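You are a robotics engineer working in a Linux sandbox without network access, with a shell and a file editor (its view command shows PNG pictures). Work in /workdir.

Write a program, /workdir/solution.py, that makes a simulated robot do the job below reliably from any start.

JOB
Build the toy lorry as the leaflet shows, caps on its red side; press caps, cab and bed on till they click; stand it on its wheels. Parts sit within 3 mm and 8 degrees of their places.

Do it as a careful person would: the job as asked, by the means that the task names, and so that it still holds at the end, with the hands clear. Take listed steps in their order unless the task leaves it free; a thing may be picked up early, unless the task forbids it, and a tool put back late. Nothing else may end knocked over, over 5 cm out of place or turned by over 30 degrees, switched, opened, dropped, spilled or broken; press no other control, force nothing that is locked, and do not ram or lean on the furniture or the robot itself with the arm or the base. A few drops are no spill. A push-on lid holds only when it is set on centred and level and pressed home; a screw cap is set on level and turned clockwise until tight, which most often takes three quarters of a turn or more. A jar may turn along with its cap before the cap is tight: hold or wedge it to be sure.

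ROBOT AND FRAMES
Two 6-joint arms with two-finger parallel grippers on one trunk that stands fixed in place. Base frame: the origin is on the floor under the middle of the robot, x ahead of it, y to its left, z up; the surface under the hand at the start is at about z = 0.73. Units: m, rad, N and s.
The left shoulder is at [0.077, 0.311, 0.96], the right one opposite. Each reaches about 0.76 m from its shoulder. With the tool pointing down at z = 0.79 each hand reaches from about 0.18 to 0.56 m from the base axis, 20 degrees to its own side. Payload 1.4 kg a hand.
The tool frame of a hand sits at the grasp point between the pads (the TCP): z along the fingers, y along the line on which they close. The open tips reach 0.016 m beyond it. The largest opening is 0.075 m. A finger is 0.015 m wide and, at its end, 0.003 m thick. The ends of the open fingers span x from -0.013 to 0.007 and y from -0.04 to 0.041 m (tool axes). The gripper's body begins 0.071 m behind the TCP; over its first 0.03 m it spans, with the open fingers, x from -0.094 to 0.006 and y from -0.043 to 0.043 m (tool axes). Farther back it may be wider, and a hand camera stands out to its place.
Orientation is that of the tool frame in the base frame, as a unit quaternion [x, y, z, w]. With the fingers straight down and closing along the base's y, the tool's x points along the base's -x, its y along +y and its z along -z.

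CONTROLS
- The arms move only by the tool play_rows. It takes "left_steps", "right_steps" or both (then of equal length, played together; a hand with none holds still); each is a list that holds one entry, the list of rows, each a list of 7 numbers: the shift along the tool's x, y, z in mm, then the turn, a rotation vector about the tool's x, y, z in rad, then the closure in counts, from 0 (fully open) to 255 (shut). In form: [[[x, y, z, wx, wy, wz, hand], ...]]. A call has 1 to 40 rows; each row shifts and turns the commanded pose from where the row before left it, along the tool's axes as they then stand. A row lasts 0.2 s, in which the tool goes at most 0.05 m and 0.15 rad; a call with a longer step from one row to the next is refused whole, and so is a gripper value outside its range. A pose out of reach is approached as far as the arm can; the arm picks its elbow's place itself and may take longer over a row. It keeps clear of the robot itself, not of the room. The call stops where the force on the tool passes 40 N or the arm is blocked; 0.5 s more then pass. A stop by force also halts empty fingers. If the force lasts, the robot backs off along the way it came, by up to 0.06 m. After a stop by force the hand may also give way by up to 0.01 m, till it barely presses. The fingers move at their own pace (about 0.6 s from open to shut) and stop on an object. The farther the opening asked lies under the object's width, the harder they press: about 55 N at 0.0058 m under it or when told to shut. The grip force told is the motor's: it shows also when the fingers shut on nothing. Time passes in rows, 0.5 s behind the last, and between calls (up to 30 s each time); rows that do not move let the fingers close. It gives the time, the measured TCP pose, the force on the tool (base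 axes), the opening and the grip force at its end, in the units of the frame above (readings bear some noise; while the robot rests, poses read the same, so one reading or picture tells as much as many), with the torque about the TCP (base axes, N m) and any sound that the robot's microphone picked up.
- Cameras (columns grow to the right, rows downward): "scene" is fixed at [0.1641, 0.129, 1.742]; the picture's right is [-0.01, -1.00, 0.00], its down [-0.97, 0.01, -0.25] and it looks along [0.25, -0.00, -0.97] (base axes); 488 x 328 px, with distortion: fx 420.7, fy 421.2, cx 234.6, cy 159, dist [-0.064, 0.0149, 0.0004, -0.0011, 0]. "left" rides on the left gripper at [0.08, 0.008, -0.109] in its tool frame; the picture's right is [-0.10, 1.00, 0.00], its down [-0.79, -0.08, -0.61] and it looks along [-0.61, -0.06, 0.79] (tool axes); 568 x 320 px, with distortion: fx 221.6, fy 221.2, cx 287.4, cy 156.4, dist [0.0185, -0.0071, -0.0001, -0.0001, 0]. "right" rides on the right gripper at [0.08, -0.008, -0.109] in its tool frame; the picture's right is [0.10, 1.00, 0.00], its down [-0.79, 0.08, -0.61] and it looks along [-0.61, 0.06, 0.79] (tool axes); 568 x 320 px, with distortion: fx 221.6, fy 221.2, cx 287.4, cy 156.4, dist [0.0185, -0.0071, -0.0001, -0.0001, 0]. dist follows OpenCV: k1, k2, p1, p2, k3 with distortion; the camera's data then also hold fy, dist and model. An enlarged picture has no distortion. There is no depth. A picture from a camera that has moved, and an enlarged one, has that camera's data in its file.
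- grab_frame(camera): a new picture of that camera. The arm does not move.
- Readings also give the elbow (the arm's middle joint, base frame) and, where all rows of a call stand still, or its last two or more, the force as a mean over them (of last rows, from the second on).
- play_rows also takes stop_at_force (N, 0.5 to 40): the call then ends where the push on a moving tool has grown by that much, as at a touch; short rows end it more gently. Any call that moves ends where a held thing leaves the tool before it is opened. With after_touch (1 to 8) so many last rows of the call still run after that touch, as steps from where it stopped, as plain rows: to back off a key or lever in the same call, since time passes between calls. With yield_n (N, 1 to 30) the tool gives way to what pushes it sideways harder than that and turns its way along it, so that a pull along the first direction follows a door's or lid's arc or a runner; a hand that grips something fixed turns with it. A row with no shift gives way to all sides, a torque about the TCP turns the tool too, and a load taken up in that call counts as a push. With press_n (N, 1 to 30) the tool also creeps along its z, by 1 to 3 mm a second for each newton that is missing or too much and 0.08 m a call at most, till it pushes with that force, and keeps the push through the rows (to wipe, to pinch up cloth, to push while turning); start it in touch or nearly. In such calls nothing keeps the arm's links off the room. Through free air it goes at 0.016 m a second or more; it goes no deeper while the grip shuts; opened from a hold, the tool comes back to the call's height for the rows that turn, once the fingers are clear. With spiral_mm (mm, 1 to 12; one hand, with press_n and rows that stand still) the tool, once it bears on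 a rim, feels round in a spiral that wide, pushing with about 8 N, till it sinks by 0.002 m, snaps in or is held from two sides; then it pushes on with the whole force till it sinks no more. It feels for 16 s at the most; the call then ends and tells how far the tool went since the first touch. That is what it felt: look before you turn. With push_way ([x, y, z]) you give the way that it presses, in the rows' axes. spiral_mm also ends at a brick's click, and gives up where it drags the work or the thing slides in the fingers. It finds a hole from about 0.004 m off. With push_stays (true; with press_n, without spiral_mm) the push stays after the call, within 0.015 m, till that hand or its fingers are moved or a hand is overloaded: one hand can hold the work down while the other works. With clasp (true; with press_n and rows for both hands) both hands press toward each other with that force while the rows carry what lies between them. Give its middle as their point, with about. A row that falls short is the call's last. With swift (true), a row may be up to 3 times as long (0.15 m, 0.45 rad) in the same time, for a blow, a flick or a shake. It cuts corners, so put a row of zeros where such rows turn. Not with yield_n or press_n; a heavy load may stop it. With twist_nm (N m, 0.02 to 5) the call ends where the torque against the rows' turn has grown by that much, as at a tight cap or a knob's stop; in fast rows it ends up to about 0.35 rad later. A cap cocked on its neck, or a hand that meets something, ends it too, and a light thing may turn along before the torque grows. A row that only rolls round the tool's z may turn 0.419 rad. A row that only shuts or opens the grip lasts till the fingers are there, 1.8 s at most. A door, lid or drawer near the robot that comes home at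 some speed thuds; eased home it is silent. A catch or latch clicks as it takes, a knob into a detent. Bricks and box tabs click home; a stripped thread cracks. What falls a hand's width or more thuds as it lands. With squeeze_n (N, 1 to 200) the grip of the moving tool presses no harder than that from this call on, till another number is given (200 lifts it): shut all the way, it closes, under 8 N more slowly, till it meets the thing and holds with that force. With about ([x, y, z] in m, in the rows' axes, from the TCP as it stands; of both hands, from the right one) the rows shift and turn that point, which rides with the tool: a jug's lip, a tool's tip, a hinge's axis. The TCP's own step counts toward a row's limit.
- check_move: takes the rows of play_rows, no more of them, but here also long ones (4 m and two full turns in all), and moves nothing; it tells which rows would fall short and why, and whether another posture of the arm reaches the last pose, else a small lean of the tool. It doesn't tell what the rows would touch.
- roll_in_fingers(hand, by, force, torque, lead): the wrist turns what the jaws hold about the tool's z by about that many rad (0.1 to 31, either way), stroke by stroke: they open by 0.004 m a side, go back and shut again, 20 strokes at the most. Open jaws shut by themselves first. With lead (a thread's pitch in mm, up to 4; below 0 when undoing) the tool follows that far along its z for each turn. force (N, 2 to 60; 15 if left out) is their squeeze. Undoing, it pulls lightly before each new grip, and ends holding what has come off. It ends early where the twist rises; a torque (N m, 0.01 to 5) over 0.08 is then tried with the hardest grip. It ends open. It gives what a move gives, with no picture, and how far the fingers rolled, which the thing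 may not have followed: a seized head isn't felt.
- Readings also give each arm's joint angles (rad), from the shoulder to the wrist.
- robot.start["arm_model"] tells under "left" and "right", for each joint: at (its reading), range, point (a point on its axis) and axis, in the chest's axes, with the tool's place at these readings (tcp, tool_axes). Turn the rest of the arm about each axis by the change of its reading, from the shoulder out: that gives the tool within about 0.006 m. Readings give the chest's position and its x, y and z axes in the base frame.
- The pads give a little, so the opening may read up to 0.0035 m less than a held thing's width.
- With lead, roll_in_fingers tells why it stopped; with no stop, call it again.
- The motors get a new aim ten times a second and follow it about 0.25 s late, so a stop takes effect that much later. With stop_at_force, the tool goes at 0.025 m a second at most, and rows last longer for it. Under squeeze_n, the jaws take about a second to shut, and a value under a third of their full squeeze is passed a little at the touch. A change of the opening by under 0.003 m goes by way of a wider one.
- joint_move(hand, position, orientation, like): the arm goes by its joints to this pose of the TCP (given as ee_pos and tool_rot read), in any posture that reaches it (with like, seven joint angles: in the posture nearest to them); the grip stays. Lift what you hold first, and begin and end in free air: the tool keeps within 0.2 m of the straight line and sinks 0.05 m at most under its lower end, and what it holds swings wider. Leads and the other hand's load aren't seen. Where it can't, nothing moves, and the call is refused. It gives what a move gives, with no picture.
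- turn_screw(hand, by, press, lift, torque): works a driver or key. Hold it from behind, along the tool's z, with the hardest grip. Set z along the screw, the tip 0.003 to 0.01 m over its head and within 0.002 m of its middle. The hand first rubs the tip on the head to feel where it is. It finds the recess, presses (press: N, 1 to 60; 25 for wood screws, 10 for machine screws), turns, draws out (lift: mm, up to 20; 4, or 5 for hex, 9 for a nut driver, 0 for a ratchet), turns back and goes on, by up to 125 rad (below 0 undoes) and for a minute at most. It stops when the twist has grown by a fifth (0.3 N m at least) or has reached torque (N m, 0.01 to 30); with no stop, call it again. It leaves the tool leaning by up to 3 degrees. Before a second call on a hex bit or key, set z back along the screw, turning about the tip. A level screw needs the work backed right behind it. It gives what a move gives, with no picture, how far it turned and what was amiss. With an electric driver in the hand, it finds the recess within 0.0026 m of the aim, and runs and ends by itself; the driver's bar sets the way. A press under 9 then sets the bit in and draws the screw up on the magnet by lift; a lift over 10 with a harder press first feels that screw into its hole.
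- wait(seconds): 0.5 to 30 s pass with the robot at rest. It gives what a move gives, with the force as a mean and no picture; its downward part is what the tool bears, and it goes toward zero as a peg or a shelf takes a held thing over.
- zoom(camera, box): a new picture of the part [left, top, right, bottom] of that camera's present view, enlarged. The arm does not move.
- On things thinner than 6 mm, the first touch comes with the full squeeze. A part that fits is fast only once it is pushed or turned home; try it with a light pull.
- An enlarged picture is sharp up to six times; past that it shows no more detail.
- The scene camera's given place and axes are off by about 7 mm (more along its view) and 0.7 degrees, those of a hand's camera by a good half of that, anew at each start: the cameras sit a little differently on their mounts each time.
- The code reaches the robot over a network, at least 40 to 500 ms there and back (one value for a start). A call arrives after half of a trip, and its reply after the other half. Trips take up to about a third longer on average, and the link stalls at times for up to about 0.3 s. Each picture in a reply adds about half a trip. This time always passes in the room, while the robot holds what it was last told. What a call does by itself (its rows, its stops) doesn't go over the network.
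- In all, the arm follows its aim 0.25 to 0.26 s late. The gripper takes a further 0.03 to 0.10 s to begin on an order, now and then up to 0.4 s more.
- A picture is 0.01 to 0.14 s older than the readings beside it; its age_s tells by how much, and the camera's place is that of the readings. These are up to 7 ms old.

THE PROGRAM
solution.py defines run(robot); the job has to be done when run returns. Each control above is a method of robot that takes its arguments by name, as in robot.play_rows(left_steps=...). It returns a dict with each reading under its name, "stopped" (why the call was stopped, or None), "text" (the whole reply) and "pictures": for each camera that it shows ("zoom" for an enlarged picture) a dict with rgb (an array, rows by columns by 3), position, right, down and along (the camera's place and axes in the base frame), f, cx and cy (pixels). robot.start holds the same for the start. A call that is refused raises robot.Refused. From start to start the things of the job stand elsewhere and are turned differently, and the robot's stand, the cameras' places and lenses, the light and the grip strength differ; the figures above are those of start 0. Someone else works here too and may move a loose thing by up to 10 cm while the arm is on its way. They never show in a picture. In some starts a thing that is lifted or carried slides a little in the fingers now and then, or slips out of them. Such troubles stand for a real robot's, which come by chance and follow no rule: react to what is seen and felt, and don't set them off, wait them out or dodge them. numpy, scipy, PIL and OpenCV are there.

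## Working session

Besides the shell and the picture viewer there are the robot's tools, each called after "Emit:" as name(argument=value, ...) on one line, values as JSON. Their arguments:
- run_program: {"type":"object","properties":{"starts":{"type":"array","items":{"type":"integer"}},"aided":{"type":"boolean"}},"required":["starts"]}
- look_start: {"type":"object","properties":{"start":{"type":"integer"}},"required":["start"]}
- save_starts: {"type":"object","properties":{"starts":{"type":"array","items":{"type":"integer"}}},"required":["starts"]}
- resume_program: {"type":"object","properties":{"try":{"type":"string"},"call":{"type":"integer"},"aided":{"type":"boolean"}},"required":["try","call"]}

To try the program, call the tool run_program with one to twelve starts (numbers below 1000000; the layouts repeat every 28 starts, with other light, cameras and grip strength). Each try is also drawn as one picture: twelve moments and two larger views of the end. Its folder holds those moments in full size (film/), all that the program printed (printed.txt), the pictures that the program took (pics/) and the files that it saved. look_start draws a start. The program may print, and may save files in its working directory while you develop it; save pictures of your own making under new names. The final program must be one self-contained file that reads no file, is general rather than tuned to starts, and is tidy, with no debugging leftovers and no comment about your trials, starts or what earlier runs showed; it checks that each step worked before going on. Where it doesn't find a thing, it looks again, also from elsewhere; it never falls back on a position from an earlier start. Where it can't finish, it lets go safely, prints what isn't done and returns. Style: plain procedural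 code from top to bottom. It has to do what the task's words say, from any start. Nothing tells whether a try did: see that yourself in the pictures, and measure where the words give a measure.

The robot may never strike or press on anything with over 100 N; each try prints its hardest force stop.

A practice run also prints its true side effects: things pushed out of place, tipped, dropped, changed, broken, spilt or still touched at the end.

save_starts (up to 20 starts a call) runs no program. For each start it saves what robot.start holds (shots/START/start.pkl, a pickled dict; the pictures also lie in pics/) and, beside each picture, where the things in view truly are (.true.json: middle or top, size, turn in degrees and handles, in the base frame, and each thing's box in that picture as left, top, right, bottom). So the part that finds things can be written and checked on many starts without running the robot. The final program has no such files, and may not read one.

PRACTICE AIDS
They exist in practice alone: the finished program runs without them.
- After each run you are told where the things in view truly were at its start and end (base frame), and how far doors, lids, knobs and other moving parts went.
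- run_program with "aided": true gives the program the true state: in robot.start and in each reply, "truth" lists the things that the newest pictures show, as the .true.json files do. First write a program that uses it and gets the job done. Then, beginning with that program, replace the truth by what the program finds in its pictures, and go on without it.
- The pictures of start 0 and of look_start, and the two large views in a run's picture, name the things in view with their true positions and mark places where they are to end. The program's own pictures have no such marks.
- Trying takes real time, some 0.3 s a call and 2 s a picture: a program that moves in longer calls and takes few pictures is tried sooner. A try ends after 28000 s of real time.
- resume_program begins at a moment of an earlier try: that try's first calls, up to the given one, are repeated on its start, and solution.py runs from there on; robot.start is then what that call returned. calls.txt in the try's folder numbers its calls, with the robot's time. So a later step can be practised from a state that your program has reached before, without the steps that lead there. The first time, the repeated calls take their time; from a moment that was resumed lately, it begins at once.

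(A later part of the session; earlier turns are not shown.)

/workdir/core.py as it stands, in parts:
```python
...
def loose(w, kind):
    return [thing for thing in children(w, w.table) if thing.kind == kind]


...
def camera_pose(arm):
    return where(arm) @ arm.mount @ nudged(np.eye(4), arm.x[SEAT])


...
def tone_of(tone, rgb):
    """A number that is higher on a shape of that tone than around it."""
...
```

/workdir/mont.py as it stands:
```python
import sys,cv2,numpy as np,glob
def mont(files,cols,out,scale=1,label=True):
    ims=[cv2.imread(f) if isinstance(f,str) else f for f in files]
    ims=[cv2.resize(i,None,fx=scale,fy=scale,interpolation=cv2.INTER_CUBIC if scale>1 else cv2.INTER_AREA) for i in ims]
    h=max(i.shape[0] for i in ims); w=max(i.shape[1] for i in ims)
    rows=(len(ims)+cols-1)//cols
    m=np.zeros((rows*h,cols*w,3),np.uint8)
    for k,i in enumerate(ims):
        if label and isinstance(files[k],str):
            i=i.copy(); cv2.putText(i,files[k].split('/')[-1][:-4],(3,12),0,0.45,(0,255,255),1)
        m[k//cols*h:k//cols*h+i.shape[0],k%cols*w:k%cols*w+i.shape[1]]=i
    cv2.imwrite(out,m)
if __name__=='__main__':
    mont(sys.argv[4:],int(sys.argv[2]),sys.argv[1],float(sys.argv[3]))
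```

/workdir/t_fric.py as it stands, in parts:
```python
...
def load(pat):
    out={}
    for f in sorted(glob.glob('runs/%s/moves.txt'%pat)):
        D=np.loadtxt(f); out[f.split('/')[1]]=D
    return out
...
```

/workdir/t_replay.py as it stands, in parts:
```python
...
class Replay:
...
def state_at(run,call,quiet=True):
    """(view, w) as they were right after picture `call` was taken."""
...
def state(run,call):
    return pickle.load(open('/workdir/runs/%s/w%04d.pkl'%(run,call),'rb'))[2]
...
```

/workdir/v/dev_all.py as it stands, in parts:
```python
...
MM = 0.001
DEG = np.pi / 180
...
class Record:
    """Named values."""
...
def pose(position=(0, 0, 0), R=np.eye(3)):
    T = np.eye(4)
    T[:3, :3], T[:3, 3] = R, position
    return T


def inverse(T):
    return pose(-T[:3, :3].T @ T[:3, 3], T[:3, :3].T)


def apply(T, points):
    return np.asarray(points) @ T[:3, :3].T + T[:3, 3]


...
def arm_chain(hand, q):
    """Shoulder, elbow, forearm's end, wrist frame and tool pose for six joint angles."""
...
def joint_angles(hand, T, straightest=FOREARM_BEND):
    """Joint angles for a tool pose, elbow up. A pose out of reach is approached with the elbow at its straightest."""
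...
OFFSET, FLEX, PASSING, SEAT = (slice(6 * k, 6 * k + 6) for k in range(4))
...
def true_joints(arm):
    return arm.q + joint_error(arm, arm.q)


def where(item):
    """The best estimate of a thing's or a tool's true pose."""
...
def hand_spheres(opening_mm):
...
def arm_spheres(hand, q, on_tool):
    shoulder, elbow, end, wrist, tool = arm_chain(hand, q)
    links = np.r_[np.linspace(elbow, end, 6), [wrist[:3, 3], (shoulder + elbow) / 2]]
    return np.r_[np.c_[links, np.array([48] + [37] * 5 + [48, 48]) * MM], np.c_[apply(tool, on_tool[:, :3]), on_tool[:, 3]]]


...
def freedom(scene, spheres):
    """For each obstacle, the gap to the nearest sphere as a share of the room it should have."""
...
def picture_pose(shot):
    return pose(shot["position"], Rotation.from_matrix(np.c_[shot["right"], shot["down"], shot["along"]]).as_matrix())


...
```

```bash
cd /workdir && grep "STEP\|MOVE\|SETBACK\|STOPPED\|HEARD\|SURVEY\|look_for\|NOTICED\|PICK\|SEARCHED" runs/028_start20/log.txt | cut -c1-250 | head -60
```

```text
   3     3 STEP 0 g cpu 0
  36    39 SURVEY whe14(638,-24) whe16(488,147) cab20(396,-5) jig18(533,-115) bed9(251,-313) cha13(392,-326) whe14(618,-141) lea0(680,-184 up[0. 1. 0.]) whe6(679,310) cap5(352,-260) cap5(180,-126) spa8(749,-48) spa9(533,64) spa10(443,-112) spa6(740,5
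  36    39 STEP 1 bring_near cpu 12
  36    39 MOVE cost 11.3 ('wheel', 'table') cpu 1
  36    39 PICK wheel right [638.5 -23.7 730. ] up [-0. -0.  1.] dir 0 gripcost 0.0 w52
  58    79 STOPPED stopped in row 2 (right hand): the force on the tool passed its limit at 40 N (the readings are from after the stop); the commanded pose is now the measured one
  58    79 SETBACK stopped in row 2 (right hand): the force on the tool passed its limit at 40 N (the readings are from after the stop); the commanded pose is now the measured one
  63    84 NOTICED spacer [694.6 297.4  -0.1] [-0. -0.  1.] 1 (1.0, 0.03, 0.67)
  73    95 MOVE cost 5.4 ('wheel', 'table') cpu 1
  73    95 PICK wheel right [ 620.6 -140.4  730. ] up [-0.  0.  1.] dir 0 gripcost 0.0 w52
  96   124 MOVE cost inf  cpu 9
  96   124 MOVE cost inf  cpu 9
  96   124 MOVE cost 8.4 ('wheel', 'table') cpu 6
  96   124 PICK wheel left [680.2 310.8 730. ] up [-0. -0.  1.] dir 0 gripcost 0.0 w52
 121   182 STEP 2 fit_on_axle wheel 0 0.0 cpu 54
 121   182 MOVE cost 3.5 ('wheel', 'axle') cpu 5
 121   182 PICK wheel right [ 349.3 -150.8  730. ] up [-0.  0.  1.] dir 0 gripcost 0.0 w52
 151   225  look_for wheel True [-0.1 -0.2  0. ] whe+0.93/0.7 jig+1.00/0.7 axl+0.85/1.0
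 151   225 STEP 3 fit_on_axle wheel 1 0.0 cpu 64
 151   225 MOVE cost 3.5 ('wheel', 'axle') cpu 1
 151   225 PICK wheel right [499.  -0. 730.] up [ 0. -0.  1.] dir 0 gripcost 0.0 w52
 186   267  look_for wheel True [-0.   0.2 -0.1] jig+1.00/1.3 axl+0.90/1.7 whe+0.95/0.5
 186   267 STEP 4 fit_on_axle spacer 0 0.014 cpu 69
 186   267 MOVE cost 2.0 ('spacer', 'axle') cpu 1
 186   267 PICK spacer right [ 445.  -111.9  729.9] up [-0.  0.  1.] dir 0 gripcost 0.0 w11
 215   302  look_for spacer True [ 0.2  0.2 14.1] whe+0.93/0.6 jig+1.00/0.6 axl+0.88/0.5 spa+0.95/1.1
 215   302 STEP 5 fit_on_axle spacer 1 0.014 cpu 75
 215   302 MOVE cost 2.6 ('spacer', 'axle') cpu 1
 215   302 PICK spacer right [534.8  64.8 730. ] up [-0.  0.  1.] dir 0 gripcost 0.0 w11
 245   334  look_for spacer True [-0.2  0.3 13.8] axl+0.88/0.3 whe+0.96/0.8 spa+0.88/1.9
 245   334 STEP 6 fit_chassis 0.028 cpu 79
 245   334 MOVE cost 33.3 ('chassis', 'table') cpu 11
 245   334 PICK chassis right [ 395.1 -326.1  730. ] up [-0.  0.  1.] dir 70.0 gripcost 0.0 w44
 271   374 MOVE cost 20.8 ('chassis', 'jig') cpu 0
 271   374 PICK chassis left [ 300. -150.  730.] up [0. 0. 1.] dir 70.0 gripcost 0.0 w44
 307   423  look_for chassis True [ 0.  -8.8 68.1] cha+0.77/3.4 axl+0.96/0.5 whe+0.98/1.1 spa+1.00/0.6
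 307   423 STEP 7 fit_on_axle spacer 0 0.07200000000000001 cpu 101
 307   423 MOVE cost inf  cpu 20
 322   466 NOTICED spacer [362.6 319.3  -0.1] [-0.  0.  1.] 1 (0.75, 0.03, 1.0)
 459   644 SEARCHED spacer 3 calls 152 whe55(488,149) cab77(397,-3) jig72(534,-113) bed26(253,-311) whe69(275,-50) lea0(680,-184 up[0. 1. 0.]) cap39(354,-259) cap23(181,-125) spa55(750,-46) spa41(741,56)
 459   644 SETBACK no hand can bring a spacer to its place
 459   644 MOVE cost inf  cpu 17
 603   874 NOTICED bed [ 257.6 -313.5   -0. ] [0. 0. 1.] 40 (0.82, 0.1, 1.0)
 617   891 SEARCHED spacer 3 calls 158 whe84(488,149) cab127(397,-3) jig107(534,-113) whe98(275,-50) lea0(680,-184 up[0. 1. 0.]) cap55(354,-259) cap37(181,-125) spa78(750,-46) spa60(741,56) bed43(256,-313)
 617   891 SETBACK no hand can bring a spacer to its place
 617   891 MOVE cost inf  cpu 16
 775  1136 SEARCHED spacer 3 calls 158 whe113(488,148) cab177(397,-4) jig142(534,-113) whe128(275,-50) lea0(680,-184 up[0. 1. 0.]) cap71(353,-259) cap51(181,-125) spa102(750,-46) spa81(740,56) bed60(253,-311)
 775  1136 SETBACK no hand can bring a spacer to its place
 775  1136 MOVE cost 38.2 ('spacer', 'table') cpu 7
 775  1136 PICK spacer left [740.3  55.8 729.9] up [-0.  0.  1.] dir 0 gripcost 14.0 w11
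 783  1158 STOPPED stopped in row 2 (left hand): the force on the tool passed its limit at 40 N (the readings are from after the stop); the commanded pose is now the measured one
 783  1158 SETBACK stopped in row 2 (left hand): the force on the tool passed its limit at 40 N (the readings are from after the stop); the commanded pose is now the measured one
 786  1162 MOVE cost inf  cpu 18
 937  1383 SEARCHED spacer 3 calls 151 whe142(488,148) cab225(397,-4) jig176(534,-114) whe157(275,-50) lea0(680,-184 up[0. 1. 0.]) cap88(353,-259) cap67(181,-125) spa126(750,-46) spa104(740,55) bed76(253,-311)
 937  1383 SETBACK no hand can bring a spacer to its place
 937  1383 MOVE cost inf  cpu 19
1095  1632 SEARCHED spacer 3 calls 158 whe171(488,148) cab274(397,-4) jig210(534,-114) whe185(275,-50) lea0(680,-184 up[0. 1. 0.]) cap104(353,-259) cap83(181,-125) spa148(749,-46) spa124(740,55) bed93(253,-311)
1095  1632 SETBACK no hand can bring a spacer to its place
1095  1632 MOVE cost inf  cpu 18
```

View /workdir/runs/028_start20/film.png

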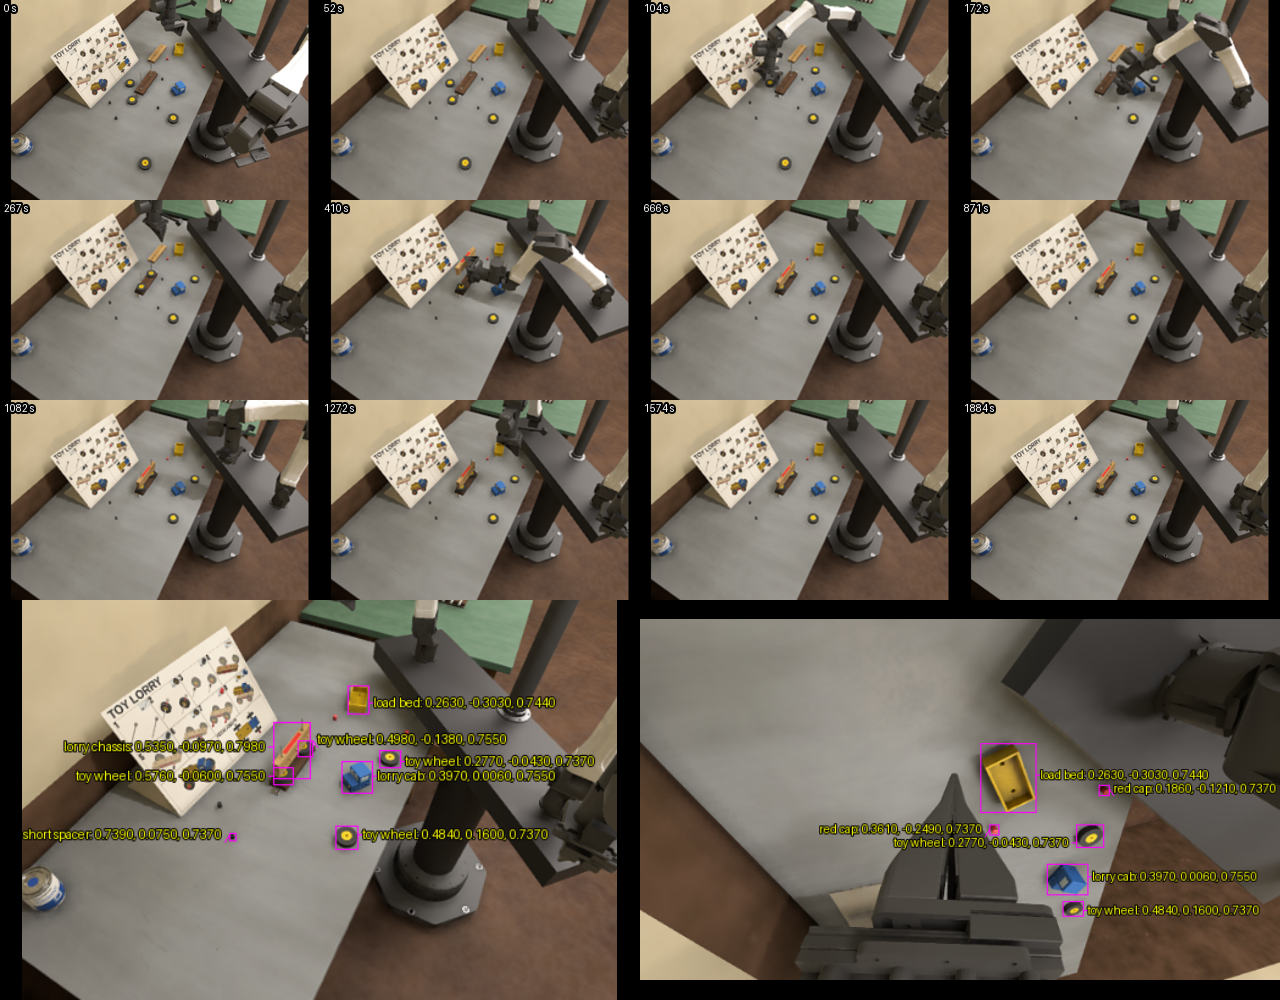

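```bash
cd /workdir && awk '($1>=36 && $1<=62) || ($1>=775 && $1<=786)' runs/028_start20/log.txt | cut -c1-170; for c in 57 58 782 783; do grep -A14 "^$c play" runs/028_start20/texts.txt | grep "play_rows\|ee_pos\|contact\|joint" | cut -c1-100 | tr '\n' ' '; echo; done; awk '$1>=55 && $1<=59 || $1>=781&&$1<=784' runs/028_start20/moves.txt
```

```text
  36    39 SURVEY whe14(638,-24) whe16(488,147) cab20(396,-5) jig18(533,-115) bed9(251,-313) cha13(392,-326) whe14(618,-141) lea0(680,-184 up[0. 1. 0.]) whe6(679,310) cap
  36    39 STEP 1 bring_near cpu 12
  36    39 MOVE cost 11.3 ('wheel', 'table') cpu 1
  36    39 PICK wheel right [638.5 -23.7 730. ] up [-0. -0.  1.] dir 0 gripcost 0.0 w52
  40    59  at lean 40 q [31. 76. 32. 34. 18. 29.] | whe+1.00/1.6 whe+1.00/1.2 axl+0.82/2.4 spa+1.00/1.0
  41    59  check True tool z 52 | whe+0.99/2.7
  43    61  check True tool z 44 | whe+0.97/1.8 spa+1.00/0.3
  45    63  check True tool z 19 | whe+0.96/2.4 spa+1.00/0.3
  46    64  settled 1 [0.5 0.3 0.7]
  47    64  check True tool z 18 | whe+0.96/2.8 spa+1.00/0.4
  47    64  settled 0 [0.3 0.2 1.1]
  50    68  held 50.7 [-1.6 -0.1 -0.5] [-0.2 -0.5  0. ] (0.97, 1.43, 0.86)
  50    68 PUT wheel on table
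  52    73  at lean 40 q [ 38.  19. 133.   8. -37. -57.] | whe+0.95/0.8 whe+1.00/2.1 cab+0.57/1.6 cap+1.00/1.2
  55    75  in h32 miss [-0.  0.  0.]  | whe+0.98/1.0
  57    77  in h10 miss [ 1.2 -0.   1. ]  | whe+0.89/0.7
  58    79 STOPPED stopped in row 2 (right hand): the force on the tool passed its limit at 40 N (the readings are from after the stop); the commanded pose is now the mea
  58    79 SETBACK stopped in row 2 (right hand): the force on the tool passed its limit at 40 N (the readings are from after the stop); the commanded pose is now the mea
  59    80  push 0 F [-0.1 -0.4  1.1] at [271.9 -50.9   1.1]
  60    82 PUT wheel on table
 775  1136 SEARCHED spacer 3 calls 158 whe113(488,148) cab177(397,-4) jig142(534,-113) whe128(275,-50) lea0(680,-184 up[0. 1. 0.]) cap71(353,-259) cap51(181,-125) spa102(
 775  1136 SETBACK no hand can bring a spacer to its place
 775  1136 MOVE cost 38.2 ('spacer', 'table') cpu 7
 775  1136 PICK spacer left [740.3  55.8 729.9] up [-0.  0.  1.] dir 0 gripcost 14.0 w11
 779  1154  at lean 56 q [-18.  80.  32.  13.  -4. -30.] | spa+1.00/0.7 spa+1.00/0.9
 780  1154  check True tool z 76 | spa+0.98/1.1
 782  1156  check True tool z 36 | spa+1.00/2.4
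 783  1158 STOPPED stopped in row 2 (left hand): the force on the tool passed its limit at 40 N (the readings are from after the stop); the commanded pose is now the meas
 783  1158 SETBACK stopped in row 2 (left hand): the force on the tool passed its limit at 40 N (the readings are from after the stop); the commanded pose is now the meas
 784  1159  push 0 F [-1.8  1.1  0.4] at 
 786  1162 MOVE cost inf  cpu 18

58 play_rows {} t: 78.8 left_ee_pos: [0.281, 0.462, 1.0286] left_contact_force: [-0.1, -0.3, -0.3] left_joint angles: [-0.635, 0.01, 0.0, 1.606, 1.33, 1.574, 0.037] right_ee_pos: [0.2684, -0.0445, 0.7534] right_contact_force: [-0.7, 0.8, 0.1] 

783 play_rows {} t: 1158.0 left_ee_pos: [0.7272, 0.078, 0.7464] left_contact_force: [-1.2, 1.1, 0.9] left_joint angles: [0.305, 1.539, 0.0, 0.463, 0.206, 1.637, 0.531] right_ee_pos: [0.3082, -0.456, 1.0317] right_contact_force: [0.6, -0.5, -0.4] 
56 0 3 1 0.66743 0.36689 2.34844 0.08343 -0.64931 -0.99929 0.67195 0.37555 2.36073 0.07242 -0.659 -1.00399 0.67087 0.42819 2.37305 0.00711 -0.66114 -1.00234 0.67034 0.45557 2.37774 -0.02536 -0.66222 -1.00152 0.67046 0.44636 2.37122 -0.01437 -0.64743 -1.00081 0.4 -0.8 0.5
59 0 2 1 0.66533 0.47613 2.38054 -0.05744 -0.65769 -0.99992 0.66533 0.47613 2.38054 -0.05744 -0.65769 -0.99992 0.66533 0.47613 2.38054 -0.05744 -0.65769 -0.99992 0.66533 0.47613 2.38054 -0.05744 -0.65769 -0.99992 0.66511 0.47671 2.38017 -0.05749 -0.65776 -1.00017 -0.1 -0.4 1.1
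781 1 5 0 -0.31781 1.38899 0.56091 0.2327 -0.06428 -0.532 -0.30904 1.43957 0.48819 0.24623 -0.07703 -0.52777 -0.30263 1.52492 0.43855 0.21495 -0.08236 -0.5195 -0.30031 1.5529 0.41391 0.21489 -0.08371 -0.51791 -0.31175 1.4855 0.51497 0.18413 -0.06676 -0.5303 -4.4 1.7 1.6
784 1 2 0 -0.30551 1.54131 0.45785 0.20915 -0.06715 -0.53011 -0.30551 1.54131 0.45785 0.20915 -0.06715 -0.53011 -0.30551 1.54131 0.45785 0.20915 -0.06715 -0.53011 -0.30551 1.54131 0.45785 0.20915 -0.06715 -0.53011 -0.3059 1.53819 0.46578 0.2027 -0.06816 -0.52992 -1.8 1.1 0.4
```

```bash
cd /workdir && cat > v/t1.py <<'EOF'
exec(open('/workdir/t_replay.py').read())
np.set_printoptions(precision=1,suppress=True)
for call,hand,q in ((121,'right',[0.66533,0.47613,2.38054,-0.05744,-0.65769,-0.99992]),(307,'left',[-0.30551,1.54131,0.45785,0.20915,-0.06715,-0.53011])):
    w=state('028_start20',call); arm=w.arms[hand]; arm.q=np.array(q); arm.x[PASSING]=0
    tq=true_joints(arm); sp=arm_spheres(hand,tq,hand_spheres(52 if hand=='right' else 24))
    print(hand,'offset',(tq-arm.q)/DEG,'tool',where(arm)[:3,3]/MM)
    sh,el,en,wr,tl=arm_chain(hand,tq); print('elbow',el/MM,'end',en/MM,'wrist',wr[:3,3]/MM)
    st=[t for t in w.things if t.kind=='stand'][0].shapes[0]
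    for name,P,h in (('stand',pose(st.middle),st.half),('table',pose((0,0,-0.27)),np.array([2,2,1.]))):
        sc=Record(poses=P[None],halves=h[None,None],corners=np.zeros((1,1)),rooms=np.ones(1))
        g=np.array([freedom(sc,s[None])[0] for s in sp])
        for i in g.argsort()[:3]: print('  ',name,i,len(sp),'gap %.1f'%(g[i]/MM),sp[i]/MM,'tool',apply(inverse(tl),sp[i,:3])/MM)
EOF
OMP_NUM_THREADS=1 python3 v/t1.py; ls runs/028_start20/film; python3 - <<'EOF'
import pickle
s=pickle.load(open('/workdir/shots/0/start.pkl','rb'))
for j in s['arm_model']['right']['joints'] if 'joints' in s['arm_model']['right'] else [s['arm_model']['right']]: print(j)
EOF
python3 mont.py v/m.png 2 0.8 runs/028_start20/o0052.jpg runs/028_start20/o0057.jpg runs/028_start20/o0779.jpg runs/028_start20/o0782.jpg
```

```text
right offset [-1.5  0.1 -0.2  2.5  0.9 -5.5] tool [273.3 -56.2 749.8]
elbow [ 173.6 -215.5 1194.3] end [ 275.1 -140.   976.1] wrist [ 292.5 -127.   905.4]
   stand 121 160 gap 49.8 [226.8 -29.8 857.2  12. ] tool [-98.  38. -58.]
   stand 120 160 gap 53.5 [230.5 -43.5 845.3  12. ] tool [-79.4  38.  -58. ]
   stand 109 160 gap 56.2 [231.6 -41.4 831.1  10.4] tool [-71.6  36.4 -46. ]
   table 8 160 gap 3.6 [298.5 -44.  735.1   1.5] tool [  5.5 -27.5  14.6]
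   table 11 160 gap 3.6 [245.4 -58.4 735.1   1.5] tool [ 5.5 27.5 14.6]
   table 9 160 gap 6.6 [297.5 -40.5 738.1   1.5] tool [  0.7 -27.5  14.6]
left offset [-1.6  0.6 -1.  -0.9 -0.1  2.8] tool [724.6  59.8 748.4]
elbow [328.2 206.8 965. ] end [562.6 125.4 919.5] wrist [619.7 105.6 876.8]
   stand 7 160 gap 56.8 [203.6 250.1 962.5  48. ] tool [ 106.1  110.4 -574.6]
   stand 0 160 gap 143.4 [328.2 206.8 965.   48. ] tool [  40.3   67.6 -468.5]
   stand 1 160 gap 191.9 [375.1 190.6 955.9  37. ] tool [  22.9   55.  -422.8]
   table 11 160 gap -0.2 [732.7  67.9 731.3   1.5] tool [ 5.5 13.5 14.6]
   table 17 160 gap 2.2 [729.2  69.2 734.    1.8] tool [ 5.2 13.8 10. ]
   table 12 160 gap 3.3 [735.6  69.3 734.8   1.5] tool [ 0.7 13.5 14.6]
00_0s.png
01_52s.png
02_104s.png
03_172s.png
04_267s.png
05_410s.png
06_666s.png
07_871s.png
08_1082s.png
09_1272s.png
10_1574s.png
11_1884s.png
{'at': [0.33039, 0.30526, 0.0, 1.59104, 1.24041, 1.55963, 0.32777], 'range': [[-2.58309, 3.01942], [-1.53589, 2.05949], [0.0, 0.0], [0.03491, 3.05433], [-1.53589, 1.53589], [0.03491, 3.10669], [-2.05949, 2.05949]], 'point': [[0.06, -0.3, -0.0409], [0.0789, -0.2935, 0.0], [0.0789, -0.2935, 0.0], [0.154, -0.2678, 0.2518], [0.3917, -0.1862, 0.2303], [0.4294, -0.1733, 0.1565], [0.3921, -0.1857, 0.121]], 'axis': [[0.0, 0.0, 1.0], [-0.3244, 0.9459, 0.0], [0.0, 0.0, 0.0], [-0.3244, 0.9459, 0.0], [-0.3244, 0.9459, 0.0], [-0.9459, -0.3243, -0.005], [0.0011, 0.0122, -0.9999]], 'slides': [False, False, False, False, False, False, False], 'tcp': [0.3482, -0.1842, -0.01], 'tool_axes': [[-1.0, -0.0026, -0.0011], [-0.0026, 0.9999, 0.0122], [0.0011, 0.0122, -0.9999]]}
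```

View /workdir/v/m.png

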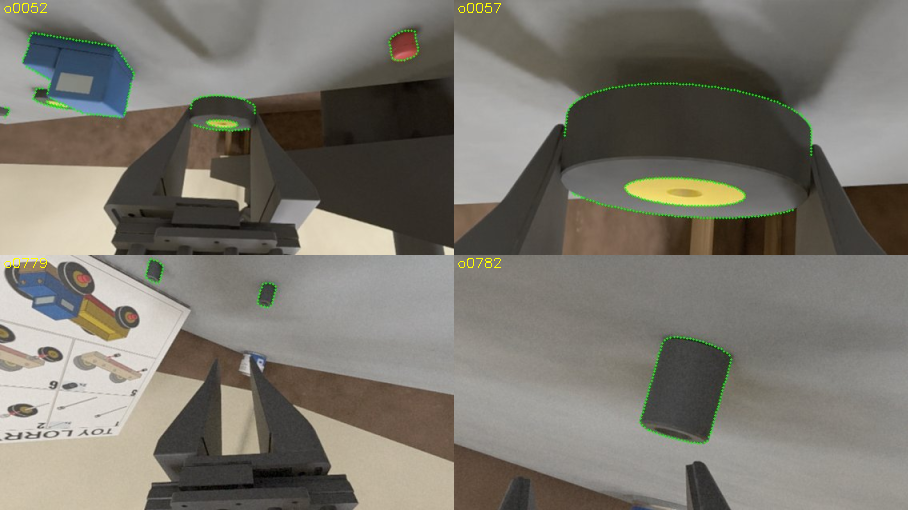

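```bash
cd /workdir && cat > v/t2.py <<'EOF'
import glob,sys
sys.path.insert(0,'/workdir')
from core import *
np.set_printoptions(precision=3,suppress=True,linewidth=200)
M=np.vstack([np.loadtxt(f,ndmin=2) for f in glob.glob('/workdir/runs/02[3-9]*/moves.txt') if len(open(f).read())>100])
q0,a0,a2,a,q=M[:,4:10],M[:,10:16],M[:,16:22],M[:,22:28],M[:,28:34]
moved=abs(a-a0).max(1)>0.01
for lo,hi in ((.39,.42),(.42,.45),(.45,.5),(.5,.55),(.55,.6),(.6,.7),(.7,.8),(.8,1),(1,1.5),(1.5,2),(2,3)):
    k=(a[:,2]>=lo)&(a[:,2]<hi)&moved
    d=(a-q)[k]; print(lo,hi,k.sum(),'aim-q q2,q3,q4 pct10/50/90',np.percentile(d[:,1],[10,50,90]),np.percentile(d[:,2],[10,50,90]),np.percentile(d[:,3],[10,50,90]),'min q3 %.3f'%q[k,2].min())
print(q[:,2].min())
k=np.where(a[:,2]<0.5)[0][:40]
for i in k: print(int(M[i,0]),int(M[i,2]),'q0',q0[i,1:4],'a0',a0[i,1:4],'a',a[i,1:4],'q',q[i,1:4],'F',M[i,34:37])
EOF
python3 v/t2.py
```

```text
0.39 0.42 3 aim-q q2,q3,q4 pct10/50/90 [0.017 0.038 0.062] [-0.09  -0.044 -0.022] [0.005 0.016 0.028] min q3 0.416
0.42 0.45 14 aim-q q2,q3,q4 pct10/50/90 [-0.022  0.003  0.036] [-0.064 -0.014  0.056] [-0.035  0.01   0.027] min q3 0.324
0.45 0.5 16 aim-q q2,q3,q4 pct10/50/90 [-0.03   0.014  0.029] [-0.04  -0.013  0.034] [-0.044  0.009  0.021] min q3 0.427
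0.5 0.55 25 aim-q q2,q3,q4 pct10/50/90 [-0.029  0.002  0.031] [-0.036  0.006  0.04 ] [-0.028 -0.001  0.025] min q3 0.459
0.55 0.6 28 aim-q q2,q3,q4 pct10/50/90 [-0.018  0.016  0.051] [-0.076 -0.012  0.025] [-0.023  0.004  0.046] min q3 0.521
0.6 0.7 131 aim-q q2,q3,q4 pct10/50/90 [-0.031 -0.001  0.022] [-0.028 -0.001  0.033] [-0.022 -0.001  0.016] min q3 0.552
0.7 0.8 235 aim-q q2,q3,q4 pct10/50/90 [-0.026  0.004  0.027] [-0.03  -0.004  0.023] [-0.021 -0.003  0.016] min q3 0.682
0.8 1 577 aim-q q2,q3,q4 pct10/50/90 [-0.024  0.008  0.023] [-0.022 -0.001  0.022] [-0.016 -0.002  0.015] min q3 0.768
1 1.5 1896 aim-q q2,q3,q4 pct10/50/90 [-0.019  0.009  0.021] [-0.021 -0.002  0.016] [-0.015 -0.002  0.012] min q3 0.976
1.5 2 1837 aim-q q2,q3,q4 pct10/50/90 [-0.018  0.002  0.017] [-0.015  0.002  0.016] [-0.018 -0.004  0.01 ] min q3 1.452
2 3 715 aim-q q2,q3,q4 pct10/50/90 [-0.015  0.007  0.016] [-0.012  0.002  0.012] [-0.018 -0.006  0.009] min q3 1.993
0.32403
373 6 q0 [0.989 0.792 1.028] a0 [0.983 0.815 1.016] a [1.085 0.443 1.303] q [1.139 0.324 1.361] F [-2.3  1.4 -0.8]
375 2 q0 [1.181 0.24  1.404] a0 [1.085 0.443 1.303] a [1.085 0.443 1.303] q [1.131 0.33  1.358] F [-0.6  0.3 -0.6]
67 4 q0 [1.406 0.519 0.288] a0 [1.42  0.527 0.278] a [1.529 0.427 0.256] q [1.481 0.499 0.231] F [-3.   0.1  0.3]
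69 2 q0 [1.487 0.484 0.24 ] a0 [1.529 0.427 0.256] a [1.57  0.4   0.263] q [1.532 0.444 0.246] F [-0.8  0.   0. ]
71 1 q0 [1.547 0.41  0.267] a0 [1.57  0.4   0.263] a [1.525 0.445 0.226] q [1.523 0.471 0.215] F [ 3.2 -0.6 -2.3]
73 2 q0 [1.539 0.439 0.234] a0 [1.525 0.445 0.226] a [1.525 0.445 0.226] q [1.538 0.428 0.244] F [ 3.1 -1.1 -1.9]
74 3 q0 [1.538 0.428 0.244] a0 [1.525 0.445 0.226] a [1.45  0.478 0.29 ] q [1.471 0.473 0.289] F [ 0.3  0.1 -0.3]
283 24 q0 [ 1.176  1.448 -1.053] a0 [ 1.156  1.455 -1.049] a [1.391 0.465 0.51 ] q [1.362 0.5   0.489] F [1.7 1.9 0.1]
290 1 q0 [1.431 0.534 0.379] a0 [1.419 0.564 0.36 ] a [1.478 0.486 0.399] q [1.453 0.51  0.387] F [-2.6 -1.2  1.1]
291 1 q0 [1.453 0.51  0.387] a0 [1.478 0.486 0.399] a [1.485 0.469 0.406] q [1.471 0.474 0.405] F [-2.2 -3.   0.4]
295 3 q0 [1.472 0.468 0.406] a0 [1.441 0.502 0.384] a [1.39  0.457 0.472] q [1.405 0.471 0.46 ] F [ 1.7  2.5 -0.9]
456 6 q0 [1.096 0.74  0.538] a0 [1.096 0.741 0.537] a [1.159 0.438 0.792] q [1.146 0.452 0.779] F [-3.  -2.  -0.6]
124 11 q0 [ 0.464  2.191 -0.074] a0 [ 0.45   2.179 -0.065] a [1.119 0.429 1.015] q [1.128 0.401 1.03 ] F [-3.3  2.7 -0.3]
138 14 q0 [1.112 0.943 0.504] a0 [1.114 0.941 0.506] a [1.08  0.431 1.029] q [1.073 0.445 1.02 ] F [ 0.9  0.7 -0.3]
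140 2 q0 [1.074 0.441 1.021] a0 [1.08  0.431 1.029] a [1.08  0.431 1.029] q [1.079 0.462 1.012] F [ 1.8 -1.2  0.1]
227 13 q0 [ 0.28   2.461 -0.021] a0 [ 0.274  2.451 -0.02 ] a [1.103 0.472 0.982] q [1.078 0.506 0.975] F [-3.8  1.9  0.1]
245 8 q0 [1.034 0.853 0.668] a0 [1.035 0.85  0.668] a [1.097 0.475 0.996] q [1.082 0.487 0.986] F [-4.   1.7 -0.7]
247 2 q0 [1.077 0.496 0.978] a0 [1.097 0.475 0.996] a [1.097 0.475 0.996] q [1.094 0.459 1.004] F [-3.   0.2 -0.6]
377 17 q0 [0.031 1.579 1.405] a0 [0.023 1.587 1.405] a [1.333 0.497 0.994] q [1.335 0.473 1.047] F [-3.2 -1.2 -0.1]
380 3 q0 [1.365 0.472 1.023] a0 [1.333 0.497 0.994] a [1.365 0.472 1.023] q [1.379 0.445 1.038] F [ 3.2  0.8 -0.4]
381 2 q0 [1.379 0.445 1.038] a0 [1.365 0.472 1.023] a [1.365 0.472 1.023] q [1.376 0.46  1.032] F [ 2.1  0.3 -0.1]
390 21 q0 [0.579 1.138 1.524] a0 [0.56  1.139 1.523] a [1.335 0.496 0.987] q [1.375 0.427 1.04 ] F [4.2 0.  0. ]
397 2 q0 [1.305 0.595 0.859] a0 [1.294 0.59  0.86 ] a [1.334 0.494 1.005] q [1.374 0.455 1.04 ] F [ 3.9  1.2 -0.5]
398 2 q0 [1.374 0.455 1.04 ] a0 [1.334 0.494 1.005] a [1.334 0.494 1.005] q [1.346 0.47  1.011] F [ 1.9  0.3 -1. ]
72 14 q0 [1.077 0.992 0.506] a0 [1.08  0.994 0.5  ] a [1.081 0.488 1.02 ] q [1.066 0.502 1.003] F [-2.9  3.2 -0.7]
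346 8 q0 [0.746 1.683 0.148] a0 [0.727 1.671 0.155] a [1.085 0.494 1.003] q [1.082 0.472 0.995] F [-3.3  2.2 -0.9]
371 8 q0 [1.02  0.863 0.678] a0 [1.02  0.863 0.675] a [1.091 0.47  1.013] q [1.068 0.505 0.991] F [-3.1  2.6 -0.7]
293 13 q0 [ 0.252  2.545 -0.189] a0 [ 0.235  2.532 -0.175] a [1.119 0.426 1.062] q [1.082 0.499 1.025] F [-2.9  3.8 -1.3]
296 2 q0 [1.09  0.481 1.036] a0 [1.119 0.426 1.062] a [1.156 0.4   1.024] q [1.144 0.416 1.022] F [-0.4  0.5 -0.1]
310 7 q0 [1.068 0.75  0.768] a0 [1.066 0.759 0.754] a [1.088 0.432 1.046] q [1.086 0.474 1.023] F [ 3.1 -3.7  0.2]
264 13 q0 [ 0.245  2.541 -0.178] a0 [ 0.235  2.532 -0.176] a [1.122 0.427 1.07 ] q [1.119 0.425 1.062] F [-2.5  3.4 -1.5]
267 2 q0 [1.124 0.414 1.078] a0 [1.122 0.427 1.07 ] a [1.095 0.442 1.017] q [1.121 0.377 1.057] F [-3.4  2.4 -1. ]
282 7 q0 [1.083 0.688 0.826] a0 [1.078 0.712 0.806] a [1.077 0.432 1.071] q [1.09  0.462 1.053] F [ 1.7 -1.2 -0.2]
284 2 q0 [1.095 0.452 1.059] a0 [1.077 0.432 1.071] a [1.077 0.432 1.071] q [1.085 0.453 1.06 ] F [ 2.5 -2.9 -0.5]
433 11 q0 [0.578 1.984 0.049] a0 [0.559 1.974 0.058] a [1.094 0.475 1.058] q [1.066 0.52  1.038] F [-4.7 -3.4 -1. ]
450 6 q0 [1.017 0.792 0.801] a0 [1.02  0.777 0.812] a [1.1   0.45  1.071] q [1.068 0.494 1.043] F [-0.2 -0.1  0. ]
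778 20 q0 [0.009 1.593 1.331] a0 [-0.008  1.6    1.318] a [1.44  0.488 0.246] q [1.385 0.57  0.228] F [-4.1  0.8  0.8]
781 5 q0 [1.389 0.561 0.233] a0 [1.44  0.488 0.246] a [1.553 0.414 0.215] q [1.486 0.515 0.184] F [-4.4  1.7  1.6]
784 2 q0 [1.541 0.458 0.209] a0 [1.541 0.458 0.209] a [1.541 0.458 0.209] q [1.538 0.466 0.203] F [-1.8  1.1  0.4]
785 2 q0 [1.538 0.466 0.203] a0 [1.541 0.458 0.209] a [1.541 0.458 0.209] q [1.53  0.484 0.181] F [ 1.1 -0.1  0.9]
```

```bash
cd /workdir && grep -B7 -A4 "SETBACK" runs/028_start15/log.txt | cut -c1-230; grep "SURVEY\|NOTICED" runs/028_start15/log.txt | cut -c1-300; echo; grep -B6 -A4 "SETBACK" runs/028_start19/log.txt | cut -c1-230
```

```text
 369   474  height -2.3 of 10.5 side [-1.1  1. ] F [-0.9  1.2  7.1]
 370   476  push 0 F [-0.1 -0.6 -0.4] at [  1.1  -0.8 101.6]
 371   477  push 0 F [ 0.   0.1 -0.8] at [  1.4  -1.1 101.7]
 374   480 STEP 12 fit_on_axle cap 1 0.1015 cpu 76
 374   480 MOVE cost 18.5 ('cap', 'table') cpu 1
 374   480 PICK cap right [614.7 -70.7 730.1] up [-0. -0.  1.] dir 0 gripcost 0.0 w12
 378   492  at lean 40 q [ 13.  77.  27.  60. -34. -55.] | cab-0.12/1.4 bed-0.00/0.1 cha-0.00/0.8 cap-0.00/0.0
 379   492 SETBACK the cap is not where it was
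 380   495  push 0 F [ 3.2  0.8 -0.4] at 
 385   504 NOTICED cap [615.8 -70.7  -0. ] [0. 0. 1.] 1 (1.0, 0.02, 1.0)
 387   504 NUDGED cab [-4.2 -1.4 -6.1 -0.1  0.7  0. ] 0.86/7.4 -> 0.87/1.5
 387   504 NOTICED cap [615.  -71.2   0. ] [-0.  0.  1.] 1 (1.0, 0.04, 1.0)
 388   504 SEARCHED cap 1 calls 6 cab37(561,-49) bed26(487,95) jig34(603,133) lea0(698,123 up[0. 1. 0.]) cap3(615,-71)
 388   504 MOVE cost 24.5 ('cap', 'table') cpu 1
 388   504 PICK cap right [614.9 -70.7 730. ] up [-0. -0.  1.] dir 0 gripcost 0.0 w12
 391   514  at lean 40 q [ 13.  78.  25.  59. -34. -54.] | cab-0.10/3.9 bed-0.17/2.1 cap-0.00/0.0
 392   514  check False tool z 58 | cap-0.30/1.2
 394   517 SETBACK the cap is not where it was
 395   519  push 0 F [1.4 0.6 0.1] at 
 400   528 NOTICED cap [615.9 -71.4  -0. ] [0. 0. 1.] 1 (1.0, 0.03, 1.0)
 401   528 SEARCHED cap 1 calls 4 cab38(562,-49) bed26(487,96) jig34(603,133) lea0(698,123 up[0. 1. 0.]) cap3(614,-71)
 401   528 MOVE cost 19.4 ('cap', 'table') cpu 13
  36    42 SURVEY cab16(561,-47) bed20(486,97) jig18(602,135) whe12(448,351) whe14(411,262) cha17(350,73) whe9(497,492) lea0(698,123 up[0. 1. 0.]) cap4(616,-68) cap7(334,-48) spa5(380,364) spa6(436,202) spa4(343,186) whe5(703,415) spa5(521,320)
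 385   504 NOTICED cap [615.8 -70.7  -0. ] [0. 0. 1.] 1 (1.0, 0.02, 1.0)
 387   504 NOTICED cap [615.  -71.2   0. ] [-0.  0.  1.] 1 (1.0, 0.04, 1.0)
 400   528 NOTICED cap [615.9 -71.4  -0. ] [0. 0. 1.] 1 (1.0, 0.03, 1.0)

 201   268 STEP 6 fit_chassis 0.028 cpu 48
 201   268 MOVE cost 18.5 ('chassis', 'jig') cpu 0
 201   268 PICK chassis left [350.5 -74.3 730.1] up [0. 0. 1.] dir 45.0 gripcost 0.0 w44
 204   275  at lean 20 q [-52.  43.  84.  33.   4.  16.] | whe+0.98/1.3 cha+1.00/2.9 jig+1.00/0.8 axl+0.96/1.1 spa+1.00/0.5
 205   275  check False tool z 77 | cha-0.00/0.0 cap+1.00/0.7
 207   278  check False tool z 47 | cha-0.00/0.0
 207   278 SETBACK the chassis does not show under the fingers
 208   280  push 0 F [ 0.4  0.  -0.2] at 
 213   286 NOTICED chassis [ 296.6 -149.4    0. ] [ 0. -0.  1.] 1 (0.97, 0.03, 0.74)
 224   302 SEARCHED chassis 1 calls 14 jig43(549,-39) whe15(334,177) cab11(306,-328) bed22(593,-277) lea0(706,-101 up[-0.  1.  0.]) cap15(476,-183) cap16(454,-136) spa34(567,152) whe20(725,237) spa27(549,187) cha6(297,-149)
 224   302 MOVE cost 19.2 ('chassis', 'jig') cpu 0
```

```bash
cd /workdir && awk '($1>=401 && $1<=430)' runs/028_start15/log.txt | cut -c1-200 | head -20; python3 mont.py v/m.png 2 0.85 runs/028_start15/o0378.jpg runs/028_start15/o0379.jpg runs/028_start15/o0391.jpg runs/028_start15/o0392.jpg
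```

```text
 401   528 SEARCHED cap 1 calls 4 cab38(562,-49) bed26(487,96) jig34(603,133) lea0(698,123 up[0. 1. 0.]) cap3(614,-71)
 401   528 MOVE cost 19.4 ('cap', 'table') cpu 13
 401   528 PICK cap right [614.3 -71.4 730. ] up [-0. -0.  1.] dir 0 gripcost 6.0 w12
 404   546  at lean 28 q [16. 68. 42. 46. -3. 41.] | cab+0.53/2.2 cha+0.89/0.6 cap+1.00/1.6
 405   546  check True tool z 80 | cap+0.91/1.0
 407   549  check True tool z 41 | cap+0.89/1.1
 409   551  check True tool z 31 | cap+0.81/0.4
 411   553  settled 2 [ 0.9 -0.   0. ]
 412   553  check True tool z 23 | cap+0.97/1.1
 412   553  settled 0 [ 1.1 -0.6  0.8]
 415   557 SLID cap [-3.6  1.  -1.1  2.6 -0.8 -1.1] 0.56/6.1 -> 0.71/3.8
 415   557  held 10.6 [-2.2  0.7  2.2] [ 2.5  0.3 -1.2] (0.71, 3.76, 0.61)
 415   557 PUT cap on table
 417   561  at lean 20 q [40. 37. 99. 30. -4. -4.] | cab+0.61/3.6 bed+1.00/1.0 jig+1.00/0.5 whe+0.93/0.9 cap+1.00/0.4
 420   563  in h32 miss [-0.4  0.5  0.5]  | cap+0.93/1.6
 422   565  in h10 miss [ 1.  -0.   0.4]  | cap+0.97/2.5
 424   568  push 0 F [-1.2 -0.6  1.8] at [377.7   2.3   1.9]
 426   571 MOVE cost 2.9 ('cap', 'axle') cpu 1
 426   571 PICK cap left [375.   0. 730.] up [0. 0. 1.] dir 0 gripcost 0.0 w12
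 430   581  at lean 30 q [-47.  30. 113.   5.  -1.   2.] | cab+0.67/1.5 bed+1.00/2.5 whe+0.98/2.1 cha+0.90/0.7 cap+1.00/0.4 whe+1.00/1.2 cap+1.00/0.8
```

View /workdir/v/m.png

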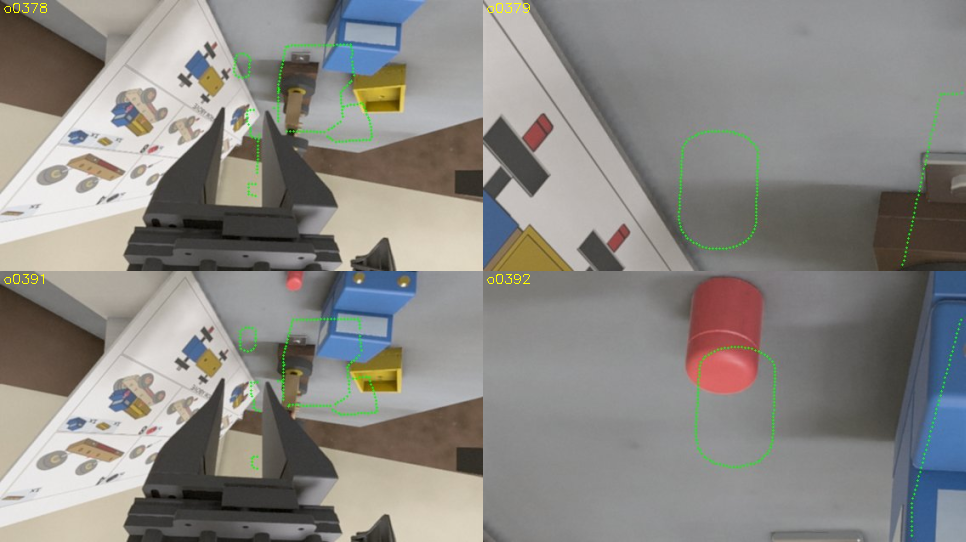

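```bash
cd /workdir && cat > v/t1.py <<'EOF'
exec(open('/workdir/t_replay.py').read())
np.set_printoptions(precision=3,suppress=True,linewidth=200)
d='/workdir/runs/028_start15'; R=Replay(d,0); w=state('028_start15',374); arm=w.arms['right']
M={int(l.split()[0]):np.array(l.split(),float) for l in open(d+'/moves.txt')}
C={int(l.split()[0]):l.strip()[:60] for l in open(d+'/calls.txt')}
for c in [*range(376,382),*range(389,396)]:
    if c in R.pics:
        j=json.load(open(R.pics[c]+'.json')); print(C[c],'pic q',joint_angles('right',picture_pose(j)@inverse(arm.mount)),j.get('age_s'))
    elif c in M: print(C[c],'rows',M[c][2],'aim',M[c][22:28],'q',M[c][28:34],[l for l in R.T[c][1].splitlines() if 'right_joint' in l or 'short' in l or 'reach' in l])
print('offsets',arm.x[OFFSET],arm.x[FLEX])
EOF
OMP_NUM_THREADS=1 python3 v/t1.py
```

```text
376 487.8 s play_rows rows 2.0 aim [-0.645  0.023  1.587  1.405 -0.013 -0.04 ] q [-0.636  0.031  1.579  1.405 -0.006 -0.034] ['right_joint angles: [-0.635, 0.031, 0.0, 1.58, 1.403, 1.566, -0.035]']
377 491.9 s play_rows rows 17.0 aim [ 0.238  1.333  0.497  0.994 -0.603 -0.954] q [ 0.233  1.335  0.473  1.047 -0.596 -0.952] ['right_joint angles: [0.234, 1.332, 0.0, 0.478, 1.044, 0.974, -0.951]']
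378 492.1 s zoom pic q [ 0.234  1.349  0.466  1.04  -0.596 -0.954] 0.034
379 493.0 s zoom pic q [ 0.234  1.365  0.472  1.023 -0.596 -0.953] 0.023
380 494.8 s play_rows rows 3.0 aim [ 0.234  1.365  0.472  1.023 -0.596 -0.953] q [ 0.233  1.379  0.445  1.038 -0.596 -0.953] ['right_joint angles: [0.234, 1.382, 0.0, 0.436, 1.044, 0.976, -0.953]']
381 496.1 s play_rows rows 2.0 aim [ 0.234  1.365  0.472  1.023 -0.596 -0.953] q [ 0.234  1.376  0.46   1.032 -0.595 -0.953] ['right_joint angles: [0.234, 1.382, 0.0, 0.447, 1.04, 0.976, -0.953]']
389 508.9 s play_rows rows 2.0 aim [ 0.215  0.56   1.139  1.523 -0.009  1.358] q [ 0.22   0.579  1.138  1.524 -0.014  1.35 ] ['right_joint angles: [0.22, 0.578, 0.0, 1.14, 1.524, 1.557, 1.351]']
390 513.9 s play_rows rows 21.0 aim [ 0.238  1.335  0.496  0.987 -0.604 -0.949] q [ 0.233  1.375  0.427  1.04  -0.592 -0.943] ['right_joint angles: [0.232, 1.37, 0.0, 0.436, 1.035, 0.979, -0.942]']
391 514.1 s zoom pic q [ 0.232  1.367  0.441  1.033 -0.592 -0.945] 0.031
392 515.3 s zoom pic q [ 0.233  1.372  0.436  1.026 -0.592 -0.944] 0.047
393 517.1 s play_rows rows 3.0 aim [ 0.241  1.317  0.605  0.863 -0.61  -0.953] q [ 0.237  1.299  0.583  0.864 -0.6   -0.951] ['right_joint angles: [0.237, 1.302, 0.0, 0.576, 0.869, 0.97, -0.949]']
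394 517.3 s zoom pic q [ 0.235  1.293  0.59   0.86  -0.601 -0.951] 0.052
395 519.4 s play_rows rows 4.0 aim [ 0.235  1.294  0.59   0.86  -0.601 -0.951] q [ 0.236  1.328  0.546  0.887 -0.602 -0.948] ['right_joint angles: [0.236, 1.332, 0.0, 0.539, 0.892, 0.969, -0.948]']
offsets [ 0.043 -0.051  0.012 -0.101  0.013  0.043] [0.    0.003 0.002 0.001 0.003 0.   ]
```

```bash
cd /workdir && cp core.py v/core_028.py && cp src/dev.py v/dev_028.py && cat > v/t1.py <<'EOF'
exec(open('/workdir/t_replay.py').read())
np.set_printoptions(precision=3,suppress=True,linewidth=200)
d='/workdir/runs/028_start15'; R=Replay(d,0)
for c in (378,379,391,392,394):
    j=json.load(open(R.pics[c]+'.json')); im=cv2.imread(R.pics[c]+'.png')[:,:,::-1].astype(float)
    m=(tone_of('red',im)>0.25).astype(np.uint8); n,lab,st,ce=cv2.connectedComponentsWithStats(m)
    v,w=state_at('028_start15',c); cap=loose(w,'cap')
    p=apply(inverse(camera_pose(v.arm)),where(cap[0])[:3,3]+[0,0,.007]) if cap else None
    print(c,'f',j['f'],j['cx'],j['cy'],'red',[((ce[i]-[j['cx'],j['cy']])/j['f'],st[i,4]) for i in range(1,n) if st[i,4]>100],'pred',None if p is None else (p[:2]/p[2],p[2]),'passing',v.arm.x[PASSING],'off',v.arm.x[OFFSET])
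EOF
OMP_NUM_THREADS=1 python3 v/t1.py 2>&1 | grep -v Setback; grep -A18 "^390 play" runs/028_start15/texts.txt | grep -v left | cut -c1-150
```

```text
378 f 222.1 287.2 155.7 red [] pred (array([-0.01, -0.35]), np.float64(0.15369020835206323)) passing [ 0.  0.  0. -0. -0. -0.] off [ 0.043 -0.051  0.012 -0.101  0.013  0.043]
379 f 1109.9 294.8 549.9 red [(array([-0.208, -0.355]), np.int32(716)), (array([-0.122, -0.243]), np.int32(356))] pred (array([-0.016, -0.292]), np.float64(0.1515452091288405)) passing [ 0.  0.  0. -0. -0. -0.] off [ 0.043 -0.051  0.012 -0.101  0.013  0.043]
391 f 222.1 287.2 155.7 red [(array([ 0.266, -0.654]), np.int32(393))] pred (array([ 0.019, -0.336]), np.float64(0.15243222374511023)) passing [ 0. -0. -0.  0.  0. -0.] off [ 0.043 -0.051  0.011 -0.096  0.014  0.042]
392 f 1108.5 263.6 534.3 red [(array([ 0.019, -0.414]), np.int32(10466))] pred (array([ 0.03 , -0.335]), np.float64(0.15101852353441658)) passing [ 0. -0. -0.  0.  0. -0.] off [ 0.043 -0.051  0.011 -0.096  0.014  0.042]
394 f 1109.9 126.4 621.2 red [] pred (array([ 0.146, -0.421]), np.float64(0.14104219378202987)) passing [ 0. -0. -0.  0.  0. -0.] off [ 0.043 -0.051  0.011 -0.096  0.014  0.042]
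390 play_rows {} t: 513.9
right_ee_pos: [0.6047, -0.1058, 0.7844]
right_tool_rot: [-0.561, 0.763, 0.221, 0.234]
right_contact_force: [4.2, 0.0, 0.0]
right_moment: [-0.01, 0.08, 0.0]
right_width: 0.0301
right_grip_force: 0.0
right_joint angles: [0.232, 1.37, 0.0, 0.436, 1.035, 0.979, -0.942]
right_elbow: [0.3312, -0.236, 1.013]
right joints allow a turn about the tool's z of: [0.0, -1.047]
chest position: [0.0, -0.0001, 0.96]
```

```bash
cd /workdir && cp solution.py v/sol_keep.py && cat > solution.py <<'EOF'
import numpy as np, cv2
def run(robot):
    def shot():
        p=robot.zoom(camera='right',box=[0,0,568,320])['pictures']['zoom']; im=p['rgb'].astype(float)
        m=((im[...,0]-im[...,1])/(im[...,0]+im[...,1]+20)>0.25).astype(np.uint8); n,lab,st,ce=cv2.connectedComponentsWithStats(m)
        i=1+st[1:,4].argmax() if n>1 else 0
        print('cap',((ce[i]-[p['cx'],p['cy']])/p['f']).round(3),'age',p.get('age_s'),'cam',np.round(p['position'],4))
    for k in range(6): shot()
    for k in range(3):
        r=robot.wait(seconds=1); print(r['t'],r['right_joint angles'],r['right_contact_force']); shot(); shot()
EOF
```

```text
(no output)
```

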